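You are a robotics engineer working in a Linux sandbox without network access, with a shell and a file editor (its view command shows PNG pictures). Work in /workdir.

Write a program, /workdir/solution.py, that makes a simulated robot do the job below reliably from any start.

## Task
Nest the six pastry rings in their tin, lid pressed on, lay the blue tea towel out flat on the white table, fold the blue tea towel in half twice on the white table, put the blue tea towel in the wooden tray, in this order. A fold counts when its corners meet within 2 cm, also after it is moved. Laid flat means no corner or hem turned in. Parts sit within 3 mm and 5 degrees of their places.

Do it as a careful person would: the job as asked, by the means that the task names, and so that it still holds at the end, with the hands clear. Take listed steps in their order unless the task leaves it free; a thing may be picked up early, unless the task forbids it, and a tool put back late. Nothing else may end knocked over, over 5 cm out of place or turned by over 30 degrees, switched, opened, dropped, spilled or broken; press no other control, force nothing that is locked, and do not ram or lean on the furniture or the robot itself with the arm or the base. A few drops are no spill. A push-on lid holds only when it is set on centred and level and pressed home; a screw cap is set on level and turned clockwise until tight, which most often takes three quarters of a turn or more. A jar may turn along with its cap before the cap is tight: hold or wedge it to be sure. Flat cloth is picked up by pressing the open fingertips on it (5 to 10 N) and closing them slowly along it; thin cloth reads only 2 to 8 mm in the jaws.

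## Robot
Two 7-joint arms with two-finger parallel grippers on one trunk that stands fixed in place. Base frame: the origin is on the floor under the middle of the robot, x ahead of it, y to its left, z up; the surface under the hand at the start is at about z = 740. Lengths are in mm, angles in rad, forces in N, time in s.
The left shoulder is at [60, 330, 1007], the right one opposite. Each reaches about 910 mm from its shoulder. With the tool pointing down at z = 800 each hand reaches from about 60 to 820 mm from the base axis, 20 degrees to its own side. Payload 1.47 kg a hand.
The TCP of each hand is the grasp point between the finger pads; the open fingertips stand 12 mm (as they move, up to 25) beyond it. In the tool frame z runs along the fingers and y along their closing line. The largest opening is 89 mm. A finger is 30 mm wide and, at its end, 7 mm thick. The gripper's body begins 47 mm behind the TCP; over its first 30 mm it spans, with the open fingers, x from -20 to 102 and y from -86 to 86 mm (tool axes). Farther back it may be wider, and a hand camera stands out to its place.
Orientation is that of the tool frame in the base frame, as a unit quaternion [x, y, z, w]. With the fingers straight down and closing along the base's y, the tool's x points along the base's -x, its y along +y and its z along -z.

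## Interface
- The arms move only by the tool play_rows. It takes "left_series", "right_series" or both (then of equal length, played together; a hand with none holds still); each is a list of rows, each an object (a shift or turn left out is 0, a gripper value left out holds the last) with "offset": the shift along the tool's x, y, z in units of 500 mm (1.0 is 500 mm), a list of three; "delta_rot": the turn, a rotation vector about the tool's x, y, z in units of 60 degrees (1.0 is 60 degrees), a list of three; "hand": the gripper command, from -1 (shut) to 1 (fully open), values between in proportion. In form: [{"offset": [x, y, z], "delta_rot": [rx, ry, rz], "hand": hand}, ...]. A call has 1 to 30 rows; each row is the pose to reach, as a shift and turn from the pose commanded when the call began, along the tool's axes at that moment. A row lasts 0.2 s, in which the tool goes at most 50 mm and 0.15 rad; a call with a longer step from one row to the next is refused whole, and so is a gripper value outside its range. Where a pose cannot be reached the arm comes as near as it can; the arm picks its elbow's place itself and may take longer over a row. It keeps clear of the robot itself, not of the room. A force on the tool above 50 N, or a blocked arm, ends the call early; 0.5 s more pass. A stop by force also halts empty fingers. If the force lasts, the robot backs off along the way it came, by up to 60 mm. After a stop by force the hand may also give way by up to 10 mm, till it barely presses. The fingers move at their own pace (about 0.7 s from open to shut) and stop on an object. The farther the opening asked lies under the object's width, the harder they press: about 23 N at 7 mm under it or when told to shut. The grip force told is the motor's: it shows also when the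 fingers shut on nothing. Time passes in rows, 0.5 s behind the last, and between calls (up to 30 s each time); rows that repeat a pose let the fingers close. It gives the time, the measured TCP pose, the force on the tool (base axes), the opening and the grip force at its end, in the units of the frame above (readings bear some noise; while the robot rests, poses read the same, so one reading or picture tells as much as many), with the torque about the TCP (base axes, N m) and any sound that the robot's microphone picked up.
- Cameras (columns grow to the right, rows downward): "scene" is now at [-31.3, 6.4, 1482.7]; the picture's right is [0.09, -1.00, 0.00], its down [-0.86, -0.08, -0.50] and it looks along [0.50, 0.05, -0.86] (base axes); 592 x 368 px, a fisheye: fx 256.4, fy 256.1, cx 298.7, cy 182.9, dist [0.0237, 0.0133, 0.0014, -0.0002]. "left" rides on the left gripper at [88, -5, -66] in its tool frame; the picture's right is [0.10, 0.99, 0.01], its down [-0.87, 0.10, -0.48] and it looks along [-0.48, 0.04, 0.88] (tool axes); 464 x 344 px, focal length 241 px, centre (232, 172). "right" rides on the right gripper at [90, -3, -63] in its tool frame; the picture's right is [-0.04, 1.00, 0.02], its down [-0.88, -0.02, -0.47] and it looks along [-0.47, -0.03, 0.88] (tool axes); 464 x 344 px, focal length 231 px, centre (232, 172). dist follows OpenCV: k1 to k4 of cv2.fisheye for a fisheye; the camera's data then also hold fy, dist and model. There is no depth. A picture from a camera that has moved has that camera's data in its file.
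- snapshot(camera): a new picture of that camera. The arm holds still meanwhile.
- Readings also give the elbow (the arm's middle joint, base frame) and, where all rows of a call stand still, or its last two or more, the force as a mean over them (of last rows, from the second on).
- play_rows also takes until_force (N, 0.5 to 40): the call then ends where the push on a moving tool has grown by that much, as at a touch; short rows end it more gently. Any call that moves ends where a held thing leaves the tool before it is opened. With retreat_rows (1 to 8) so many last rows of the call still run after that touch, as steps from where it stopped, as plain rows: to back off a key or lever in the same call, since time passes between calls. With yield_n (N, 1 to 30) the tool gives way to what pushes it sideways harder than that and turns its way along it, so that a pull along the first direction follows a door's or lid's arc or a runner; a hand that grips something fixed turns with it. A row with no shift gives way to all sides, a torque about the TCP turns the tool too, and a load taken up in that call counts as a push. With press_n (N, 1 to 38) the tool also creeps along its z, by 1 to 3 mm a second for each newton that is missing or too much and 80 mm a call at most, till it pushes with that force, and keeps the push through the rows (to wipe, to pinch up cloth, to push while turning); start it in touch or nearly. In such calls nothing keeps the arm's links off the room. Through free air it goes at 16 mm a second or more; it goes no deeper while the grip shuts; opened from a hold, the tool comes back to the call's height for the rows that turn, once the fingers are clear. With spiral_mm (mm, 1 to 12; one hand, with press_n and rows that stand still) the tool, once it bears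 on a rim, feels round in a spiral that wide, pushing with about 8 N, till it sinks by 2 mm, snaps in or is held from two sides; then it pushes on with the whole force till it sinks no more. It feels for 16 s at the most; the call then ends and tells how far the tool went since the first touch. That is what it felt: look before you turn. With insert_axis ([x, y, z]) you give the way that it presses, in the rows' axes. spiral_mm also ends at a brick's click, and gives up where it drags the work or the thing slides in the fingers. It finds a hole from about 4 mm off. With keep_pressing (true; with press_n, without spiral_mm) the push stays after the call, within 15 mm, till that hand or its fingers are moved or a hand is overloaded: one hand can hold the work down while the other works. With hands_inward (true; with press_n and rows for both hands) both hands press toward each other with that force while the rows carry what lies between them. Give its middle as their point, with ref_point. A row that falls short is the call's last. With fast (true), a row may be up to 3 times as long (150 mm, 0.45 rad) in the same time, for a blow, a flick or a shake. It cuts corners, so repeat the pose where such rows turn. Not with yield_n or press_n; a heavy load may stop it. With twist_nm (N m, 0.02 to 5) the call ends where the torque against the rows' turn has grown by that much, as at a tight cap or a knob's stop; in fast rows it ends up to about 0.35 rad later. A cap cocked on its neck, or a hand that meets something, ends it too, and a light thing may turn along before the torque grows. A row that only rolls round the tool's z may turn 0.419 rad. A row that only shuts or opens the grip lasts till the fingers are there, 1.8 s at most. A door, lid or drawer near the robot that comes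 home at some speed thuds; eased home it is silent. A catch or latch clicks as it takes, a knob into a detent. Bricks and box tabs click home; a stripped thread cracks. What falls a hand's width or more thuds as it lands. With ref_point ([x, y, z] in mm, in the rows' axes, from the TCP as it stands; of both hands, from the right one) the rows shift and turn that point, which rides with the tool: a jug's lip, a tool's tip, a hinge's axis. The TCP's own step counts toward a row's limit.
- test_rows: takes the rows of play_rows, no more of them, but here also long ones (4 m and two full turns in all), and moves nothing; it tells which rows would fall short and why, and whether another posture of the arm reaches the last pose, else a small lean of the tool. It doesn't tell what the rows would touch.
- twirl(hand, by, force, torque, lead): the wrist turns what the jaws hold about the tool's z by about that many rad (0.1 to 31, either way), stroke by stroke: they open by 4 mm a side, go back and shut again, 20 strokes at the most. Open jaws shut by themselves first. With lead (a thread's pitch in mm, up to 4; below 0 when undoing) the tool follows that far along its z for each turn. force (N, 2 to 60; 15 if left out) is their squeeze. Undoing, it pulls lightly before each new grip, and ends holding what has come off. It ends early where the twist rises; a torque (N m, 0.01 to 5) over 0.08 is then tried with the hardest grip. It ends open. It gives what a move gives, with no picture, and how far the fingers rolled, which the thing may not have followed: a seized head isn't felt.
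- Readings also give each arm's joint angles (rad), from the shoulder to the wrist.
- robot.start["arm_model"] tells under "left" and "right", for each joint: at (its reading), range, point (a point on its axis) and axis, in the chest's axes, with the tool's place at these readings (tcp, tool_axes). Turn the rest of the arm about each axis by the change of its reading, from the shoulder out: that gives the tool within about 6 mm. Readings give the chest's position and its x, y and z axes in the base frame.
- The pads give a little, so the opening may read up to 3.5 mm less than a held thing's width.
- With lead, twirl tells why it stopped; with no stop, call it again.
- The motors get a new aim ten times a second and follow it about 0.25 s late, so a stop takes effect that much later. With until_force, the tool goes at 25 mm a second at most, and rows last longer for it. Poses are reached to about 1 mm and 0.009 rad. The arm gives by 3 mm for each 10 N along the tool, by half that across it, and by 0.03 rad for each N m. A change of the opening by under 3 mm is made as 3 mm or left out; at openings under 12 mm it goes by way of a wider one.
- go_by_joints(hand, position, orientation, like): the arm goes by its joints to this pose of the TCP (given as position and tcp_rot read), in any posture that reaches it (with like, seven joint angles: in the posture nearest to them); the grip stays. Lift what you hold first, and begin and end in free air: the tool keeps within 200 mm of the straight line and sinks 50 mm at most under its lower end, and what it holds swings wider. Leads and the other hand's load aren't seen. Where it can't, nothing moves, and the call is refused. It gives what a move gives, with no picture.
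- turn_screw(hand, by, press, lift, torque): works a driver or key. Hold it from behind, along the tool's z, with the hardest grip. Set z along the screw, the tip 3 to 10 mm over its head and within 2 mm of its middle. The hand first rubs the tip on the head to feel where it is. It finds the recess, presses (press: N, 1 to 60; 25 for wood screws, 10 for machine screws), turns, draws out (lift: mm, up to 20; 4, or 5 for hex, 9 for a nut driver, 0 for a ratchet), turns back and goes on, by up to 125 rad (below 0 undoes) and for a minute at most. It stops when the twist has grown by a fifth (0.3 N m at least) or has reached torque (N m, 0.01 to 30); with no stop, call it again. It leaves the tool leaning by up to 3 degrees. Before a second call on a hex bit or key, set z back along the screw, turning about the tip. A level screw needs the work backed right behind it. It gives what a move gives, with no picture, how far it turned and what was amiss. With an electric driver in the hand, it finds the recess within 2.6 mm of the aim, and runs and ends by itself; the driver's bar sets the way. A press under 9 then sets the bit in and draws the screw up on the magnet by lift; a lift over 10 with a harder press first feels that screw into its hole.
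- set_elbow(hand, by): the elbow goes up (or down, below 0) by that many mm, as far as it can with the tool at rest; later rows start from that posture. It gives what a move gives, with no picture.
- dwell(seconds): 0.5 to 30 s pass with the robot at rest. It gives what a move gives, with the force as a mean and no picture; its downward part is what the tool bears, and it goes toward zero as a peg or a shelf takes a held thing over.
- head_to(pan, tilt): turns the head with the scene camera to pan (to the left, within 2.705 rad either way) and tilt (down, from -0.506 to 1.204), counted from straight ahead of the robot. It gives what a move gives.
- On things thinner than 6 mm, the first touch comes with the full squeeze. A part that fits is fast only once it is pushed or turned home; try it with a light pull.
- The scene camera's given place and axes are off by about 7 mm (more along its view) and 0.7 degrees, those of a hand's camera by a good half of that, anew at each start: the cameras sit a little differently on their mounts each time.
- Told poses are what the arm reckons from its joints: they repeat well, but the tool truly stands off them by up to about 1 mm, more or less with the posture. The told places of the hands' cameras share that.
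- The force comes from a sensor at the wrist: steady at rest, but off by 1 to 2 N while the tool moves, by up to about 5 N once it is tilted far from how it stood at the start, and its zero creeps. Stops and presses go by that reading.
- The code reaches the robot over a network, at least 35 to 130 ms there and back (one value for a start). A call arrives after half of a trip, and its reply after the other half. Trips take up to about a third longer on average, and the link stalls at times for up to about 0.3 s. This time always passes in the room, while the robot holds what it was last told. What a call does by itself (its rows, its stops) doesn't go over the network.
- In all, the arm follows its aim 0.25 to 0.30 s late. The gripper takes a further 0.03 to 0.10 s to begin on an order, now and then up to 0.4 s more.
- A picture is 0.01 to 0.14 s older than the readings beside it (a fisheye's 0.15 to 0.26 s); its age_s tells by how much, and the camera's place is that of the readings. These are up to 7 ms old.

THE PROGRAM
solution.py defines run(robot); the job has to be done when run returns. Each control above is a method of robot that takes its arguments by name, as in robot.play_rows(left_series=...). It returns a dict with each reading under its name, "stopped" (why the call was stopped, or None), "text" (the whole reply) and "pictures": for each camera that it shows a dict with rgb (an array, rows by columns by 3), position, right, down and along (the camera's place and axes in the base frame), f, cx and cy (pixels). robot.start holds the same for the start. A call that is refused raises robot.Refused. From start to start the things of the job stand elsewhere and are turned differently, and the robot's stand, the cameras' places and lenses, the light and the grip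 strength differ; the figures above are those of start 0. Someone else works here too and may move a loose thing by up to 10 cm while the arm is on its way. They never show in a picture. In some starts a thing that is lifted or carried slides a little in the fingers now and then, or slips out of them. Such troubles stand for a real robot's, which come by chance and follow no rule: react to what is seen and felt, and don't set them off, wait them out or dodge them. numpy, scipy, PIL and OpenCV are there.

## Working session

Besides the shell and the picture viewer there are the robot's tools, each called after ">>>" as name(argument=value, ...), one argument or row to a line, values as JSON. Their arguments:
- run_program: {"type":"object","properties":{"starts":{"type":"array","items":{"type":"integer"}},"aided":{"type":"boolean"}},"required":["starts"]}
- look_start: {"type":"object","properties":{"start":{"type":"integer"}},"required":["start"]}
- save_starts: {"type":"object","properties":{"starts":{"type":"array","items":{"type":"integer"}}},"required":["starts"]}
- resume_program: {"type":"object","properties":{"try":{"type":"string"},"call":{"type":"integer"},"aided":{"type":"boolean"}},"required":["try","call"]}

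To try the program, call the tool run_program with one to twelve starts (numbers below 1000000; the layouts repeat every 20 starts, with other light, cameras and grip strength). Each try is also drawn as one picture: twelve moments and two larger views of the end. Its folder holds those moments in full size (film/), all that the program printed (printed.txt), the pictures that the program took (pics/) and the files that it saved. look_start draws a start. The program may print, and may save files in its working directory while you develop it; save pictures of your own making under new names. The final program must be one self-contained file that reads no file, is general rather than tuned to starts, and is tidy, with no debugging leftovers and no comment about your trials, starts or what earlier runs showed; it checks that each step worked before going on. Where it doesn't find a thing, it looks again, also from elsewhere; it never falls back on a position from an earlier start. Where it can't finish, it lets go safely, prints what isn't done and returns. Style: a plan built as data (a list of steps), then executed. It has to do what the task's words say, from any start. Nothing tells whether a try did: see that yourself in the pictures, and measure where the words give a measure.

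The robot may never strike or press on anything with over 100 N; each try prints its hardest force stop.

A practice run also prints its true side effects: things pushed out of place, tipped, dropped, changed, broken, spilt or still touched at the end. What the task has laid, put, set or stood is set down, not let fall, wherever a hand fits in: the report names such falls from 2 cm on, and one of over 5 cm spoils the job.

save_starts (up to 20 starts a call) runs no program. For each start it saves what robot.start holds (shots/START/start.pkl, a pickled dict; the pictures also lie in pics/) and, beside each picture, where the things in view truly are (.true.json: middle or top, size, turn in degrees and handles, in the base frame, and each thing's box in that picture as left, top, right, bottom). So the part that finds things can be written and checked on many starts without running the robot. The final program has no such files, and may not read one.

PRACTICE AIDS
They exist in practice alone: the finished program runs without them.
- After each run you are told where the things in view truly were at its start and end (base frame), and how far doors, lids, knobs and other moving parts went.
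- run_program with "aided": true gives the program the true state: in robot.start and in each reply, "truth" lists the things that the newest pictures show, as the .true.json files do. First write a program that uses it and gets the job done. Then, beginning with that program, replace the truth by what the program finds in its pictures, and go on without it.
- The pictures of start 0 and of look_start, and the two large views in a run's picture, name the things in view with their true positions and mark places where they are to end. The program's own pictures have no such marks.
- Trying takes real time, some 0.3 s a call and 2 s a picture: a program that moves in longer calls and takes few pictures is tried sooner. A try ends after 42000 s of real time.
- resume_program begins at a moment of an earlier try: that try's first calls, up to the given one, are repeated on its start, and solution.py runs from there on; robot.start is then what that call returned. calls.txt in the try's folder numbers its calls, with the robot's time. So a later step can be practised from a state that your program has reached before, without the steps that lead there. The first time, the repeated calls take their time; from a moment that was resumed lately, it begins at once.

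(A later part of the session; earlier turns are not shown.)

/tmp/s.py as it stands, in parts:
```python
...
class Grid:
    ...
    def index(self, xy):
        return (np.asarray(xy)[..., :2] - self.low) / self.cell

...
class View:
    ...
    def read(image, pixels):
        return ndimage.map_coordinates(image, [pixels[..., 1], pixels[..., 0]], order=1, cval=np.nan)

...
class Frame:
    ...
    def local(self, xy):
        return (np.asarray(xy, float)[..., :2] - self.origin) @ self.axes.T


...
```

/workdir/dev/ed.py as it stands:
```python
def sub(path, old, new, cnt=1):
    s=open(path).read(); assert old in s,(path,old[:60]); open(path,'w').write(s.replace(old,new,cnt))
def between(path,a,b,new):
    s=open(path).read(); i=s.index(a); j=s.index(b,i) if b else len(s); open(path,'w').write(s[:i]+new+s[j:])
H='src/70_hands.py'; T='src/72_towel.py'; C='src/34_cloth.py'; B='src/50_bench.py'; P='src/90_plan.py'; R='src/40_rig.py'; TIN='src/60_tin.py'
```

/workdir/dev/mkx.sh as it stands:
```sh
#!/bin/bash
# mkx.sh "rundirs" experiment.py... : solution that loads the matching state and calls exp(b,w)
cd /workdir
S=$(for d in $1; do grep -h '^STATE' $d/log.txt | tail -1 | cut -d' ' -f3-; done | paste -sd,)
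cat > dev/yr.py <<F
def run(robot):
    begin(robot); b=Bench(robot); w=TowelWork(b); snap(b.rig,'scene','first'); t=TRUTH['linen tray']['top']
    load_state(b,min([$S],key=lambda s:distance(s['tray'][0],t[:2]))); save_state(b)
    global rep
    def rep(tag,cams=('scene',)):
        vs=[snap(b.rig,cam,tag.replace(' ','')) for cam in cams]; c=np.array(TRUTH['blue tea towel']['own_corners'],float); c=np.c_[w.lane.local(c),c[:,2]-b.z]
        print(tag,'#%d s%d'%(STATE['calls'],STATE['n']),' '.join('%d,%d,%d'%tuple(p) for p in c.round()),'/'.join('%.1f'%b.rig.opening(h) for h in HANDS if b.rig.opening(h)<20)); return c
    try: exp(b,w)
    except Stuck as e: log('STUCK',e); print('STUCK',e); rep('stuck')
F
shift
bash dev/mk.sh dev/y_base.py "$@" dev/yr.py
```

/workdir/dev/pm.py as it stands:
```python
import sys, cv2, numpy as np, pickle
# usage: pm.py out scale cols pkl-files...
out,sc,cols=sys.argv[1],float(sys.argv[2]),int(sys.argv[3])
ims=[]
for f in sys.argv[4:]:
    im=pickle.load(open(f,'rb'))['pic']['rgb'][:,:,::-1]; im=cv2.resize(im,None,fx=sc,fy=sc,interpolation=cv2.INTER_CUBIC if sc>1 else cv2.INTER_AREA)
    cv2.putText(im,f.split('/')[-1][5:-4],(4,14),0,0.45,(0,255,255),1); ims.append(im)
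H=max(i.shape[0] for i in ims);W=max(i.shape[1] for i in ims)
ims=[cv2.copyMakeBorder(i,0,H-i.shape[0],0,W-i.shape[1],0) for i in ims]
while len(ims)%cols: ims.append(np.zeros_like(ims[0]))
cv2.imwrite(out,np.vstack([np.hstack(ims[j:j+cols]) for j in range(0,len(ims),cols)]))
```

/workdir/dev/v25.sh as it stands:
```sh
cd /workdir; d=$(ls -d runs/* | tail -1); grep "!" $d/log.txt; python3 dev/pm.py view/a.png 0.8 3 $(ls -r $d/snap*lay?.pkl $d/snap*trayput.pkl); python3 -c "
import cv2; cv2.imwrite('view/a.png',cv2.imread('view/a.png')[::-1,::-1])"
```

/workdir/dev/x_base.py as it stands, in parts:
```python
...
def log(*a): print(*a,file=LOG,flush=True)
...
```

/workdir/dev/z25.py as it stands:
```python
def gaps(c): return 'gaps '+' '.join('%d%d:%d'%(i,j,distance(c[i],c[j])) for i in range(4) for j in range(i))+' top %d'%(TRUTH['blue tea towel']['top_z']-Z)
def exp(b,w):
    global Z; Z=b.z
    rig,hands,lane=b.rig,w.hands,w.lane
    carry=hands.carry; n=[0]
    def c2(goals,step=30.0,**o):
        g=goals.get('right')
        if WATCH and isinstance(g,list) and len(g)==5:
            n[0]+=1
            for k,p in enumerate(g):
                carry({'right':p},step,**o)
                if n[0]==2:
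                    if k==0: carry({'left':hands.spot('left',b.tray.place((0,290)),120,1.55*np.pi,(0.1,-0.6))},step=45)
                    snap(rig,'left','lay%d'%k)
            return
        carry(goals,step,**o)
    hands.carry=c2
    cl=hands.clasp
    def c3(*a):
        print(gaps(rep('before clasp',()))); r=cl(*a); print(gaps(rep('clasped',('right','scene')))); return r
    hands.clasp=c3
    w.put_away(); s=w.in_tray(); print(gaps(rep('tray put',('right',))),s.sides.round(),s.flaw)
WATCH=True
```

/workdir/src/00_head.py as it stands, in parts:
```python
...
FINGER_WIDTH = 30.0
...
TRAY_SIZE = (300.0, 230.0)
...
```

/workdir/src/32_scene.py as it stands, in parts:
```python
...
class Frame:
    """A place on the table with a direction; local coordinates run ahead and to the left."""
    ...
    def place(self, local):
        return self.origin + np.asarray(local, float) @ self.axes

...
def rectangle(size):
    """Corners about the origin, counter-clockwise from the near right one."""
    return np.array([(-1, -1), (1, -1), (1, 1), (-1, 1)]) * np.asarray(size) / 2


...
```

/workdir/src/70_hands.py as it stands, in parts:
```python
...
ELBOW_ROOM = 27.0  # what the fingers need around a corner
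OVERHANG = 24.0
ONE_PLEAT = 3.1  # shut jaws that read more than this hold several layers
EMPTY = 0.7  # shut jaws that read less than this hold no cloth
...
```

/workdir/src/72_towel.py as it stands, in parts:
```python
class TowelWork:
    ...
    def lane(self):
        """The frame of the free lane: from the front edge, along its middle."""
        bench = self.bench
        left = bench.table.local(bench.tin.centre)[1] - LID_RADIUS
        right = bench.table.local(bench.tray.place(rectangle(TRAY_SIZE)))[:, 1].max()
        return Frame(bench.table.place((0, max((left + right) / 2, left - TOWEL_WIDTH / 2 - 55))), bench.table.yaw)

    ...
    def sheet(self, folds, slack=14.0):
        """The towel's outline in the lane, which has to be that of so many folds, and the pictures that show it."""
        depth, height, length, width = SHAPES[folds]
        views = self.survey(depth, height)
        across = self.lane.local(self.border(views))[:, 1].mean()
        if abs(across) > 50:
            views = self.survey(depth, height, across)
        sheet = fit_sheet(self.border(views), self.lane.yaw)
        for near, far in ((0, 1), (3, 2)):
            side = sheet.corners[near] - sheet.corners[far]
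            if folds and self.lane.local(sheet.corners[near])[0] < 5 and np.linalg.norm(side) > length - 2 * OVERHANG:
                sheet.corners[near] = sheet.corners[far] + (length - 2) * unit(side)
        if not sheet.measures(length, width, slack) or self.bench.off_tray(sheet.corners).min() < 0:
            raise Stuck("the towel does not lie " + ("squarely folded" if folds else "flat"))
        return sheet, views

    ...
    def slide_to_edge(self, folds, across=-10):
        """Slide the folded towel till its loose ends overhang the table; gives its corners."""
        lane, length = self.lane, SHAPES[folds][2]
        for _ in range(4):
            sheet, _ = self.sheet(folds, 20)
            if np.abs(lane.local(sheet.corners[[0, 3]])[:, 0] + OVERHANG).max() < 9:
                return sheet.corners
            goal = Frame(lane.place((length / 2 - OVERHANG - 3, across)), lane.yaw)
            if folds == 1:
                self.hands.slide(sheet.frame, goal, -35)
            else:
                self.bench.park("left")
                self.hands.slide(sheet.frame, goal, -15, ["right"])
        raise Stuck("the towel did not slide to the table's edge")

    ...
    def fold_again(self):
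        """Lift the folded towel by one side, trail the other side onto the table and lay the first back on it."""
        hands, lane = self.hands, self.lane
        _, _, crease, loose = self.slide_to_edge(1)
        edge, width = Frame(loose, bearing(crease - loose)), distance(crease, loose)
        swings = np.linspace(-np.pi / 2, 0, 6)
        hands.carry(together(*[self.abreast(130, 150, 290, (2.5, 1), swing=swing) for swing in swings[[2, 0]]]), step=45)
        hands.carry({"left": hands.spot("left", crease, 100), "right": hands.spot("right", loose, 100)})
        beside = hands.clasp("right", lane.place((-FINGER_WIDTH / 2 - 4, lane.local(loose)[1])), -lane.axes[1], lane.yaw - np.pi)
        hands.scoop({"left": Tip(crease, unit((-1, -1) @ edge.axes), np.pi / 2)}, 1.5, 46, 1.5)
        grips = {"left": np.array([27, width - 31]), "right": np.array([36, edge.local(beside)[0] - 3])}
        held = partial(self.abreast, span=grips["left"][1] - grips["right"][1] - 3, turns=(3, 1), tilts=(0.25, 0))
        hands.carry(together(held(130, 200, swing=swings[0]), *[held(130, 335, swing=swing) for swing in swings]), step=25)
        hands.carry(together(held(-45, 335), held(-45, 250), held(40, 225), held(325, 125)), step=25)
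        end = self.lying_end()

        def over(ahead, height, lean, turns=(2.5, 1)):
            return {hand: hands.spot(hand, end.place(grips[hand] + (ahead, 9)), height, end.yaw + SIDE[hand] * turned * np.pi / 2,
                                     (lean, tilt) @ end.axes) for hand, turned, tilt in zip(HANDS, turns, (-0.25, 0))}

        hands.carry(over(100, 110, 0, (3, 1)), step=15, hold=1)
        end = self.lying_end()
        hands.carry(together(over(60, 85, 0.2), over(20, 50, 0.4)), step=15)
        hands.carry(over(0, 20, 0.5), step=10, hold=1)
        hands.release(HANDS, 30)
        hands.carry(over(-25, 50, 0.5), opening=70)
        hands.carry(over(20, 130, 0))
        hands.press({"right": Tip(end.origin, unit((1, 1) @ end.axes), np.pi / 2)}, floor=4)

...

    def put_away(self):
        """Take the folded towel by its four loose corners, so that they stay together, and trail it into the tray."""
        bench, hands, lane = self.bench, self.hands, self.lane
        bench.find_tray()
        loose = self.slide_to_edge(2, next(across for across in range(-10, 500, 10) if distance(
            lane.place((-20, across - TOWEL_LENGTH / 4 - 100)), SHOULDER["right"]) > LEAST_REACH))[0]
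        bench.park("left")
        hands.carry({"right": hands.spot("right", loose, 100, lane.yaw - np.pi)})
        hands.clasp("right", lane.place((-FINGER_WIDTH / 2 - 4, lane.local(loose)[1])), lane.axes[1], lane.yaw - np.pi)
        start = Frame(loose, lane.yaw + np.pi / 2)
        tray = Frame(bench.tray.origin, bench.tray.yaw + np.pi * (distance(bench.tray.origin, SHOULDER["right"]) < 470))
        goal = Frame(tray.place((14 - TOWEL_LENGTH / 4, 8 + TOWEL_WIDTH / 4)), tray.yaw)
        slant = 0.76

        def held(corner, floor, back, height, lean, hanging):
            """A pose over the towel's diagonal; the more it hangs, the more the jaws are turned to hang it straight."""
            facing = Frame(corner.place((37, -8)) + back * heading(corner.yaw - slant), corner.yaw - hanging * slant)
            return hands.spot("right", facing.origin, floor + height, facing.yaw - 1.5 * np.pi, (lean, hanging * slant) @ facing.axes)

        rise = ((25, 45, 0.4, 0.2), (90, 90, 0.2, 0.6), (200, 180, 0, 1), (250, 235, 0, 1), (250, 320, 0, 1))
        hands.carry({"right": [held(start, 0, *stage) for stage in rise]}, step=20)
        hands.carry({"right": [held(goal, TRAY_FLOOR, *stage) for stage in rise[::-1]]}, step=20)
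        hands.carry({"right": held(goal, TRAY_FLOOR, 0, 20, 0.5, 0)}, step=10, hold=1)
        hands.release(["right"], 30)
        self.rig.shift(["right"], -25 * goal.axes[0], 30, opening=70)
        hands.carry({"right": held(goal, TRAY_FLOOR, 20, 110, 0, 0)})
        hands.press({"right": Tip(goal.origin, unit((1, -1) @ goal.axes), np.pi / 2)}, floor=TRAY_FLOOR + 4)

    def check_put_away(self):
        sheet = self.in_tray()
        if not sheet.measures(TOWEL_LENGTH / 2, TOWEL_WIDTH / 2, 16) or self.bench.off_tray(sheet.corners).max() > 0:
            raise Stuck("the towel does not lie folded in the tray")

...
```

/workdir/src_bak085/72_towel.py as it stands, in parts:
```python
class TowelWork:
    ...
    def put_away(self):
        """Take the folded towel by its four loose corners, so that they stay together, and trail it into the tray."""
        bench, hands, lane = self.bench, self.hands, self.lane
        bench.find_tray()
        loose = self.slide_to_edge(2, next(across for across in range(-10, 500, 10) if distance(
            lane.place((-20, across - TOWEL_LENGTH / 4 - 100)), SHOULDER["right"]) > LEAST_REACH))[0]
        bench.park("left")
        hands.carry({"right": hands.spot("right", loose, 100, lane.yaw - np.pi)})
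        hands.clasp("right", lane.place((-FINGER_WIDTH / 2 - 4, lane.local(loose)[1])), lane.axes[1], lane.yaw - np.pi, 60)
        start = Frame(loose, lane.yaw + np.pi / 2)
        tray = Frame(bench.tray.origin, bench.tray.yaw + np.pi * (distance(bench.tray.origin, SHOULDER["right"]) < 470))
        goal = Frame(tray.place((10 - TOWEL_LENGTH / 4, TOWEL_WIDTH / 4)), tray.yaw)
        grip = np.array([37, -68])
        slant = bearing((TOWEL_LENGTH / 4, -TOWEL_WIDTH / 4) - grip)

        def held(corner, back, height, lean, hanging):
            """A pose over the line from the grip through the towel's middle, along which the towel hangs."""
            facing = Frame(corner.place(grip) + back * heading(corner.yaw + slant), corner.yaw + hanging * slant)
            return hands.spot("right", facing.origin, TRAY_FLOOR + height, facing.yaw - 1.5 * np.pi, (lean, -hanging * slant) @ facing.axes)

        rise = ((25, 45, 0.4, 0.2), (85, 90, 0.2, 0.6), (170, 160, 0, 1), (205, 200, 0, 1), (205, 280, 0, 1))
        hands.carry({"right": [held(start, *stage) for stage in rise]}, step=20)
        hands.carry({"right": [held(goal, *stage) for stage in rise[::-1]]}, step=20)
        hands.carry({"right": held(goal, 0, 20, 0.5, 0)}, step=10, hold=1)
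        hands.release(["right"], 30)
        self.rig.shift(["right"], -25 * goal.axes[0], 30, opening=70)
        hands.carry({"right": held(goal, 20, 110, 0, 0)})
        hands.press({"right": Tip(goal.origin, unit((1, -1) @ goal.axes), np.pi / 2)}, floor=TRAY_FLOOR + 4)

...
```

>>> resume_program(
  try="083_start66",
  call=456,
  aided=true,
)

```text
start 66: the program ran to its end; ended at 969 s after 73 calls; force stops 0; side effects: none; picture: runs/094_start66/film.png
truly, at the start (base frame, mm): smallest pastry ring middle [514.0, 11.0, 746.0], turned -112.0 degrees; very small pastry ring middle [350.0, -40.0, 746.0], turned 173.0 degrees; small pastry ring middle [498.0, 70.0, 746.0], turned 92.0 degrees; medium pastry ring middle [409.0, -85.0, 746.0], turned -74.0 degrees; large pastry ring middle [422.0, 224.0, 746.0], turned 102.0 degrees; largest pastry ring middle [460.0, -293.0, 746.0], turned -87.0 degrees; tin lid middle [395.0, -221.0, 745.0], turned 124.0 degrees; blue tea towel middle [559.0, -82.0, 749.0], its own corners [[662.0, 38.0, 738.0], [672.0, -48.0, 742.0], [463.0, -189.0, 732.0], [492.0, -92.0, 757.0]], 23% lying open; white table top [652.0, 254.0, 731.0], turned -87.0 degrees; linen tray top [564.0, -463.0, 737.0], turned -83.0 degrees; ring tin middle [575.0, 147.0, 750.0], turned -67.0 degrees; green t-shirt middle [533.0, 428.0, 759.0], its own corners (two of the hem, then the upper outer ends) [[587.0, 373.0, 733.0], [497.0, 405.0, 732.0], [593.0, 491.0, 732.0], [579.0, 447.0, 767.0]], the middle of its top edge [568.0, 455.0, 760.0], 22% lying open; wooden tray middle [564.0, -463.0, 746.0], turned -83.0 degrees
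truly, at the end (base frame, mm): tin lid middle [578.0, 147.0, 775.0], turned 124.0 degrees; blue tea towel middle [580.0, -441.0, 743.0], its own corners [[458.0, -381.0, 749.0], [459.0, -389.0, 741.0], [463.0, -378.0, 742.0], [461.0, -374.0, 743.0]], 25% lying open; white table top [652.0, 254.0, 731.0], turned -87.0 degrees; linen tray top [563.0, -462.0, 737.0], turned -83.0 degrees; wooden tray middle [563.0, -462.0, 746.0], turned -83.0 degrees; green t-shirt middle [533.0, 428.0, 759.0], its own corners (two of the hem, then the upper outer ends) [[587.0, 373.0, 733.0], [497.0, 405.0, 732.0], [593.0, 491.0, 732.0], [579.0, 447.0, 767.0]], the middle of its top edge [568.0, 455.0, 760.0], 22% lying open
trayput #37 s9 84,-276,14 88,-288,8 92,-277,8 87,-273,8 
gaps 14 10 11 7 15 6 top 49 open 0.22 [231. 118. 218. 190.] 15
trayput #44 s12 120,-271,17 117,-283,10 124,-273,10 122,-268,11 
gaps 14 8 11 7 15 5 top 52 open 0.23 [234. 133. 221. 193.] 14
trayput #51 s15 113,-266,16 114,-278,9 117,-267,10 115,-263,10 
gaps 13 7 11 7 15 4 top 50 open 0.23 [226. 136. 217. 186.] 10
trayput #58 s18 86,-273,17 87,-283,9 92,-272,10 89,-268,11 
gaps 12 9 11 9 15 5 top 49 open 0.24 [236. 146. 220. 185.] 13
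trayput #65 s21 114,-279,18 113,-288,10 119,-277,11 117,-274,12 
gaps 12 8 12 8 14 3 top 50 open 0.24 [231. 144. 217. 187.] 11
trayput #72 s24 116,-267,18 117,-275,10 121,-265,11 120,-260,12 
gaps 11 9 11 9 15 4 top 50 open 0.25 [229. 152. 226. 182.] 10
```

```bash
cd /workdir; d=$(ls -d runs/* | tail -1); grep "!" $d/log.txt; python3 dev/pm.py view/a.png 0.8 3 $d/snap*trayput.pkl
```

```text
(no output)
```

View /workdir/view/a.png

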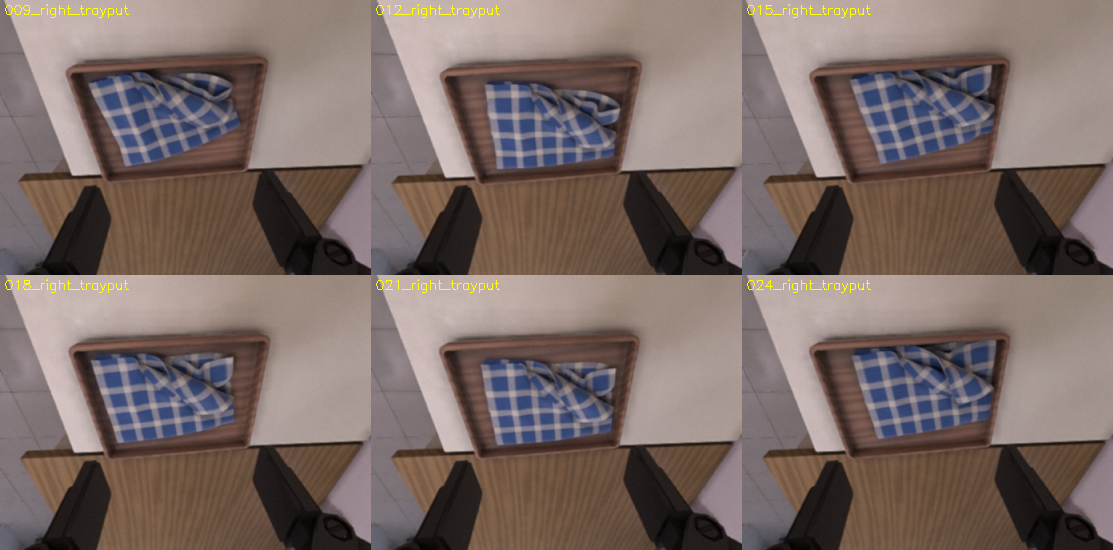

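```bash
cd /workdir && python3 - <<'E'
exec(open('dev/ed.py').read())
s=open('src_bak085/72_towel.py').read(); a="    def put_away(self):"; b="    def check_put_away"
between(T,a,b,s[s.index(a):s.index(b)])
sub(T,"lane.yaw - np.pi, 60)","lane.yaw - np.pi)")
sub(T,"grip = np.array([37, -68])","grip = np.array([37, FINGER_WIDTH / 2 + 1 - OVERHANG[2]])")
sub(H,"OVERHANG = 24.0\n","OVERHANG = (0.0, 24.0, 62.0)  # by the number of folds: how far the loose ends are slid over the table's edge\n")
sub(T,"if folds and self.lane.local(sheet.corners[near])[0] < 5 and np.linalg.norm(side) > length - 2 * OVERHANG:","if folds and self.lane.local(sheet.corners[near])[0] < 5 and np.linalg.norm(side) > length - OVERHANG[folds] - 24:")
sub(T,"[:, 0] + OVERHANG).max()","[:, 0] + OVERHANG[folds]).max()")
sub(T,"length / 2 - OVERHANG - 3","length / 2 - OVERHANG[folds] - 3")
sub(T,'goal, -15, ["right"])','goal, 8, ["right"])')
sub(T,"(170, 160, 0, 1), (205, 200, 0, 1), (205, 280, 0, 1))","(180, 165, 0, 1), (225, 210, 0, 1), (225, 295, 0, 1))")
E
bash dev/mkx.sh runs/083_start66 dev/z25.py
```

```text
(no output)
```

>>> resume_program(
  try="083_start66",
  call=456,
  aided=true,
)

```text
start 66: the program ran to its end; ended at 931 s after 52 calls; force stops 0; side effects: none; picture: runs/095_start66/film.png
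truly, at the start (base frame, mm): smallest pastry ring middle [514.0, 11.0, 746.0], turned -112.0 degrees; very small pastry ring middle [350.0, -40.0, 746.0], turned 173.0 degrees; small pastry ring middle [498.0, 70.0, 746.0], turned 92.0 degrees; medium pastry ring middle [409.0, -85.0, 746.0], turned -74.0 degrees; large pastry ring middle [422.0, 224.0, 746.0], turned 102.0 degrees; largest pastry ring middle [460.0, -293.0, 746.0], turned -87.0 degrees; tin lid middle [395.0, -221.0, 745.0], turned 124.0 degrees; blue tea towel middle [559.0, -82.0, 749.0], its own corners [[662.0, 38.0, 738.0], [672.0, -48.0, 742.0], [463.0, -189.0, 732.0], [492.0, -92.0, 757.0]], 23% lying open; white table top [652.0, 254.0, 731.0], turned -87.0 degrees; linen tray top [564.0, -463.0, 737.0], turned -83.0 degrees; ring tin middle [575.0, 147.0, 750.0], turned -67.0 degrees; green t-shirt middle [533.0, 428.0, 759.0], its own corners (two of the hem, then the upper outer ends) [[587.0, 373.0, 733.0], [497.0, 405.0, 732.0], [593.0, 491.0, 732.0], [579.0, 447.0, 767.0]], the middle of its top edge [568.0, 455.0, 760.0], 22% lying open; wooden tray middle [564.0, -463.0, 746.0], turned -83.0 degrees
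truly, at the end (base frame, mm): blue tea towel middle [634.0, -422.0, 758.0], its own corners [[439.0, -413.0, 738.0], [653.0, -429.0, 767.0], [580.0, -321.0, 765.0], [623.0, -335.0, 804.0]], 23% lying open; linen tray top [564.0, -463.0, 737.0], turned -83.0 degrees; wooden tray middle [564.0, -463.0, 746.0], turned -83.0 degrees
before clasp #18 s7 -32,-124,-55 -5,-125,-45 -20,-119,-52 -21,-124,-55 
gaps 10:28 20:13 21:17 30:11 31:18 32:5 top 24
clasped #25 s9 -44,-104,-19 -13,-100,-7 -29,-102,-20 -35,-100,-21 11.2
gaps 10:33 20:15 21:20 30:10 31:26 32:6 top 37
tray put #52 s16 95,-300,7 308,-328,36 241,-216,34 284,-232,73 
gaps 10:216 20:170 21:130 30:210 31:105 32:59 top 92 [184. 198. 256. 201.] 29.29552744073117
```

```bash
bash /workdir/dev/v25.sh
```

```text
(no output)
```

View /workdir/view/a.png

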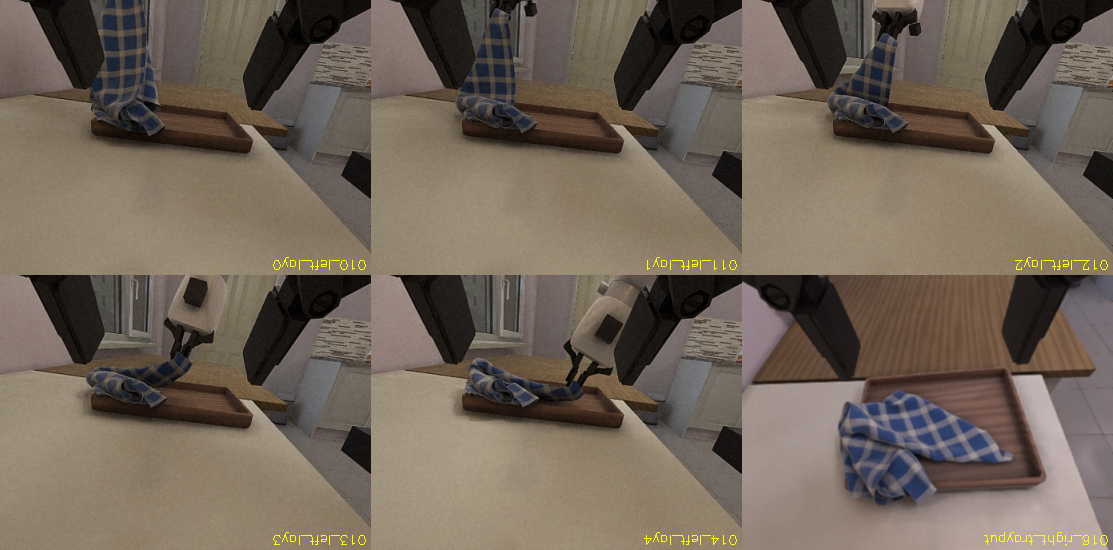

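```bash
cd /workdir && cat src/50_bench.py | sed -n 1,130p | grep -n "def find_tray\|def note_tray\|def park\|def travel\|def off_tray" -A13 | cut -d- -f2- | head -90; grep -n "def .*tray" -A22 src/32_scene.py | cut -d- -f2-; python3 - <<'E'
import ast
exec(open('/workdir/dev/common.py').read())
seen={}
for f in sorted(glob.glob('runs/*/log.txt')):
    S=[l for l in open(f) if l.startswith('STATE')]
    if not S: continue
    s=ast.literal_eval(S[0].split(' ',2)[2]); k=int(f.split('start')[1].split('/')[0])%20
    tab=Frame(np.array(s['table'][0]),s['table'][1]); tray=Frame(np.array(s['tray'][0]),s['tray'][1]); left=tab.local(s['tin'])[1]-37; right=tab.local(tray.place(rectangle(TRAY_SIZE)))[:,1].max()
    lane=Frame(tab.place((0,max((left+right)/2,left-220))),tab.yaw)
    seen[k]='%d: lane %d,%d tray %d,%d %d° tin %d,%d'%(k,*lane.origin,*lane.local(tray.origin),np.degrees(tray.yaw-lane.yaw),*lane.local(s['tin']))
print('; '.join(seen[k] for k in sorted(seen)))
E
```

```text
18:    def travel(self, goals, **options):
        """Go to these poses over the things on the table."""
        ways = {}
        for hand, goal in goals.items():
            ways[hand] = np.array([self.rig.aim[hand], goal, goal])
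            ways[hand][:2, 2] = np.maximum(ways[hand][:2, 2], self.z + CLEAR)
        if not self.rig.move(ways, **options):
            raise Stuck("an arm did not get to its place")

27:    def park(self, *hands):
        goals = {hand: pose((250, 480 * SIDE[hand]), 1080, SIDE[hand] * np.pi / 2) for hand in hands}
        if any(distance(self.rig.aim[hand][:3], goals[hand][:3]) > 20 for hand in hands):
            self.travel(goals, opening=OPEN)
            for hand in hands:
                self.rig.relax(hand)

    def sweep(self, depths):
        """Pictures from both hands as they pass along the table."""
        views = {hand: [] for hand in HANDS}
        for depth, way in zip(depths, (1, -1)):
            for middle in (155, 5, -145)[::way]:
                self.rig.move({hand: reaching(hand, self.table.place((depth, middle + 175 * SIDE[hand])),
                                              self.z + 175, SIDE[hand] * np.pi / 2) for hand in HANDS}, hold=1)
-
71:    def off_tray(self, xy):
        return (np.abs(self.tray.local(xy)) - np.divide(TRAY_SIZE, 2)).max(axis=-1)

    def room(self, xy, without=None):
        """How far places lie from the cloths, the tray and the parts."""
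        xy = np.asarray(xy)
        gaps = [self.grid.sample(ndimage.distance_transform_edt(~self.cloth) * self.grid.cell, xy), self.off_tray(xy)]
        gaps += [np.linalg.norm(xy - part.centre, axis=-1) - part.radius for part in self.parts if part is not without]
        return np.min(gaps, axis=0)

    def bare_spot(self, near):
        """A free place on the table that both hands reach."""
        xy = self.grid.xy.reshape(-1, 2)
        stretch = np.max([np.linalg.norm(xy - SHOULDER[hand], axis=1) for hand in HANDS], axis=0)
-
102:    def find_tray(self):
        """The tray, roughly from the head and then closely from the right hand."""
        guesses = [Frame(self.table.place((depth, side)), self.table.yaw + yaw) for depth in range(140, 540, 20)
                   for side in range(-800, 200, 20) for yaw in (-0.3, -0.15, 0, 0.15, 0.3)]
        self.park(*HANDS)
        rough, _ = find_tray(self.rig.look("scene"), self.z, guesses)
        self.travel({"right": reaching("right", rough.place((-20, 20)), self.z + 260, rough.yaw - np.pi / 2)})
        self.note_tray(self.rig.look("right"), rough)

111:    def note_tray(self, view, expected):
        tray, score = find_tray(view, self.z, [expected])
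        if score < 0.45:
            raise Stuck("the tray was not found")
        self.tray = tray

    def explore(self):
        self.rig.call("head_to", pan=0.0, tilt=0.9)
        self.park(*HANDS)
        self.table = find_front_edge([self.rig.look("scene")], self.z)
        self.find_tray()
        self.calibrate()
        views = self.sweep(SWEEPS[0])
        self.rig.white = {hand: np.median([table_white(view) for view in views[hand]], axis=0) for hand in HANDS}
40:def find_tray(view, z, guesses):
    """The tray's frame, by laying its outline on the picture near the guesses, and how well it fits."""
    red, blue = view.tints()
    wood = (red - blue - brightness(view.rgb)).astype(np.float32)
    corners = rectangle(TRAY_SIZE)
    sides = np.linspace(corners, np.roll(corners, -1, axis=0), 14)[1:-1].reshape(-1, 2)
    normals = np.tile([(0, -1), (1, 0), (0, 1), (-1, 0)], (12, 1))

    def fit(values, band):
        spin = np.exp(1j * values[:, 2:])
        points, outward = (np.stack([(part @ [1, 1j] * spin).real, (part @ [1, 1j] * spin).imag], axis=-1)
                           for part in (sides, normals))
        points = points + values[:, None, :2]
        height = z + TRAY_HEIGHT * (((points - view.position[:2]) * outward).sum(axis=-1) > 0)
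        (inner, seen), (outer, _) = (view.sample(at(points + way * outward, height), wood) for way in (-band, band))
        return (np.tanh(2.5 * (inner - outer)) * seen).mean(axis=1)

    values = np.array([[*guess.origin, guess.yaw] for guess in guesses])
    steps = np.mgrid[-2:3, -2:3, -2:3].reshape(3, -1).T * [1, 1, 1 / 150]
    for band in (14.0, 8.0, 5.0, 3.0):
        values = (values[np.argsort(-fit(values, 1.7 * band))[:4], None] + 0.6 * band * steps).reshape(-1, 3)
    scores = fit(values, 4.0)
    return Frame(values[scores.argmax(), :2], values[scores.argmax(), 2]), float(scores.max())
0: lane 354,-22 tray 265,-350 8° tin 253,251; 1: lane 210,-15 tray 231,-335 -1° tin 257,254; 2: lane 299,-31 tray 189,-343 4° tin 251,253; 3: lane 307,-110 tray 234,-364 0° tin 241,257; 4: lane 340,21 tray 281,-344 7° tin 245,247; 5: lane 365,-118 tray 242,-343 1° tin 253,257; 6: lane 326,-117 tray 223,-338 3° tin 262,250; 7: lane 366,-6 tray 166,-349 3° tin 242,257; 8: lane 222,-85 tray 217,-339 3° tin 259,253; 9: lane 243,-75 tray 269,-329 -1° tin 234,246; 10: lane 265,-195 tray 189,-367 -3° tin 256,256; 11: lane 293,-64 tray 255,-316 7° tin 237,220; 12: lane 355,-143 tray 264,-340 -5° tin 235,249; 13: lane 290,-18 tray 189,-346 14° tin 259,235; 14: lane 321,-101 tray 258,-355 3° tin 256,256; 15: lane 243,-18 tray 291,-347 16° tin 245,231; 16: lane 286,-117 tray 244,-337 2° tin 243,253; 17: lane 271,-1 tray 246,-352 2° tin 236,257; 18: lane 265,1 tray 199,-339 0° tin 237,257; 19: lane 299,-86 tray 178,-338 -2° tin 236,252
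```

```bash
cd /workdir && ls src && wc -l src/*.py && cat src/70_hands.py
```

```text
00_head.py
10_geometry.py
20_view.py
25_mount.py
30_circles.py
32_scene.py
34_cloth.py
35_arms.py
40_rig.py
50_bench.py
60_tin.py
70_hands.py
72_towel.py
90_plan.py
   58 src/00_head.py
   80 src/10_geometry.py
   90 src/20_view.py
   67 src/25_mount.py
  167 src/30_circles.py
   64 src/32_scene.py
  162 src/34_cloth.py
   49 src/35_arms.py
  134 src/40_rig.py
  130 src/50_bench.py
  256 src/60_tin.py
  144 src/70_hands.py
  425 src/72_towel.py
   57 src/90_plan.py
 1883 total
# ---------------------------------------------------------------- handling the towel

HANG_DEPTH = 180.0
HANG = 485.0  # fingertips this far over the table hold the towel clear of it by a short edge
ELBOW_ROOM = 27.0  # what the fingers need around a corner
OVERHANG = (0.0, 24.0, 62.0)  # by the number of folds: how far the loose ends are slid over the table's edge
ONE_PLEAT = 3.1  # shut jaws that read more than this hold several layers
EMPTY = 0.7  # shut jaws that read less than this hold no cloth
# By the number of folds: the depth and height from which the towel is looked at, its length along the lane and its width.
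SHAPES = ((270, 260, TOWEL_LENGTH, TOWEL_WIDTH), (190, 170, TOWEL_LENGTH / 2, TOWEL_WIDTH),
          (160, 150, TOWEL_WIDTH / 2, TOWEL_LENGTH / 2))


def together(*stations):
    """Each hand's waypoints, from stations that give a pose for each hand."""
    return {hand: [station[hand] for station in stations] for hand in stations[0]}


class Hands:
    """Pinches, carries and lets go of cloth."""

    def __init__(self, bench):
        self.bench, self.rig = bench, bench.rig
        self.holding = set()

    def spot(self, hand, xy, height, yaw=None, lean=(0.0, 0.0)):
        yaw = within_wrist(hand, xy, self.rig.aim[hand][3] if yaw is None else yaw)
        return reaching(hand, xy, self.bench.z + height, yaw, lean)

    def tips(self, hand):
        return self.rig.position(hand) + fingertip(0) * self.rig.axes(hand)[:, 2]

    def across(self, hand, tip, turned=1.0):
        """The yaw at which the jaws close along a tip's middle line, nearest to so many right angles of outward turn."""
        yaws = yaw_choices(hand, tip.place, bearing(tip.inward) + np.pi / 2)
        return min(yaws, key=lambda yaw: abs(yaw - SIDE[hand] * turned * np.pi / 2))

    def span(self):
        return distance(self.tips("left"), self.tips("right"))

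    def resting(self, hand, xy, yaw, lean, opening):
        """The pose in which the lowest corner of the open fingertips is just over the table."""
        tool = self.spot(hand, xy, 0, yaw, lean)
        dip = np.abs(tool_axes(tool)[2, :2]) @ [FINGER_WIDTH / 2, opening / 2]
        return tips_at(xy, self.bench.z + 3.5 + dip, yaw, tool[4:], opening)

    def pinch(self, shapes, opening):
        """Press the open fingertips on the cloth and close them; shapes give each hand's pose by opening."""
        rig = self.rig
        openings = np.r_[[opening] * 4, np.linspace(opening, 0, int(opening / 5.5) + 1)[1:], 0, 0]
        paths = {hand: [shape(width) for width in openings] for hand, shape in shapes.items()}
        self.carry({hand: [shifted(path[0], z=70), path[0]] for hand, path in paths.items()}, step=25, opening=opening)
        rig.move(paths, opening=openings, press_n=7)
        if any(rig.opening(hand) > 18 for hand in shapes):
            rig.grip(shapes, opening)
            raise Stuck("the fingers closed on something other than the towel")
        self.holding |= set(shapes)
        self.carry({hand: shifted(path[-1], z=22) for hand, path in paths.items()})

    def scoop(self, tips, turned, opening, rise=0.0):
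        """Pinch at tips: the inner finger pins the cloth, and the outer one sweeps the tip up to it."""
        def shape(hand, width):
            tip, tilt = tips[hand], min(np.arcsin(min(rise / (width + FINGER_THICKNESS), 1.0)), 0.36)
            middle = tip.place + (opening - 6 - np.cos(tilt) * width / 2) * tip.inward
            tool = self.resting(hand, middle, self.across(hand, tip, turned), tilt * tip.inward, opening)
            return shifted(tool, z=np.sin(tilt) * (width - opening) / 2)

        self.pinch({hand: partial(shape, hand) for hand in tips}, opening)

    def gather(self, grips, opening, floor=0.0):
        """Pinch up a pleat between both fingers; grips give each hand's place, yaw and lean."""
        tools = {hand: shifted(self.resting(hand, *grip, opening), z=floor) for hand, grip in grips.items()}
        self.pinch({hand: lambda _, tool=tool: tool for hand, tool in tools.items()}, opening)

    def clasp(self, hand, place, inward, yaw):
        """Take all layers by their faces where they overhang the table, raising them with one finger; gives the place."""
        tilt = 0.5

        def jaws(ahead, height, width=OPEN):
            middle = place + (ahead + np.cos(tilt) * width / 2) * inward
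            return tips_at(middle, self.bench.z + height + np.sin(tilt) * width / 2, yaw, tilt * inward, width)

        self.carry({hand: jaws(-15, 30)}, step=20, opening=OPEN)
        for place in place + np.arange(0, 9, 2)[:, None] * heading(yaw):
            self.carry({hand: jaws(-15, 8)}, step=20)
            if self.rig.go(hand, jaws(-15, -26), step=5, until_force=5):
                break
        else:
            raise Stuck("the finger did not get past the table's edge")
        self.carry({hand: [jaws(16, -26), jaws(20, -14), jaws(26, -3), jaws(35, 7)]}, step=7)
        widths = np.linspace(OPEN, 0, 9)[1:]
        self.holding.add(hand)
        self.carry({hand: [jaws(35, 7, width) for width in widths]}, opening=widths)
        return place

    def carry(self, goals, step=30.0, **options):
        if not self.rig.move(goals, step=step, **options):
            raise Stuck(self.rig.now["stopped"] or "an arm did not get to its place")
        if any(self.rig.opening(hand) < EMPTY for hand in self.holding):
            raise Stuck("the towel is not in the grip")

    def stretch(self, limit):
        """Draw the hands this far apart, or till the cloth between them is just taut; gives their distance."""
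        rig = self.rig
        apart = unit((self.tips("left") - self.tips("right"))[:2])
        slack = (rig.force("right") - rig.force("left"))[:2] @ apart
        for _ in range(6):
            way = max(limit - self.span(), 2.0) / 2 * apart
            if rig.move({hand: shifted(rig.aim[hand], SIDE[hand] * way) for hand in HANDS}, step=3, until_force=1.3):
                break
            if (rig.force("right") - rig.force("left"))[:2] @ apart - slack > 1.0:
                self.carry({hand: shifted(rig.aim[hand], -3.5 * SIDE[hand] * apart) for hand in HANDS})
                break
        return self.span()

    def press(self, tips, floor=0.0, pull=0.0):
        """Stroke outward over tips with the shut fingers, press on them and draw them outward by `pull`."""
        def pads(inset, height=0.0):
            return {hand: shifted(self.resting(hand, tip.place + inset * tip.inward, self.across(hand, tip), (0.0, 0.0), 0),
                                  z=floor + height) for hand, tip in tips.items()}

        self.carry(together(pads(48, 55), pads(48, 20)), step=25, opening=0)
        self.carry(together(pads(48, 6), pads(48, 6), pads(16, 6)), step=10)
        self.rig.move(together(*[pads(16)] * 7, *[pads(16 - pull)] * 3, pads(16 - pull / 2)), step=3, press_n=6)
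        self.carry(pads(16 - pull / 2, 60))

    def slide(self, start, goal, ahead, hands=HANDS):
        """Press lightly on the towel, this far ahead of a frame's origin, and slide it to another frame."""
        across, turned, opening = (135, 1, 40) if len(hands) == 2 else (0, 2, 80)

        def pressing(frame, height=2.0):
            return {hand: shifted(self.resting(hand, frame.place((ahead, across * SIDE[hand])),
                                               frame.yaw + SIDE[hand] * turned * np.pi / 2, (0.0, 0.0), opening), z=height)
                    for hand in hands}

        self.carry(together(pressing(start, 60), pressing(start, 5)), opening=opening)
        self.rig.move(together(*[pressing(start)] * 6, pressing(goal), pressing(goal)), step=10, press_n=4.5)
        self.rig.shift(hands, z=60)

    def release(self, hands, opening):
        self.rig.grip(hands, opening)
        self.holding -= set(hands)
```

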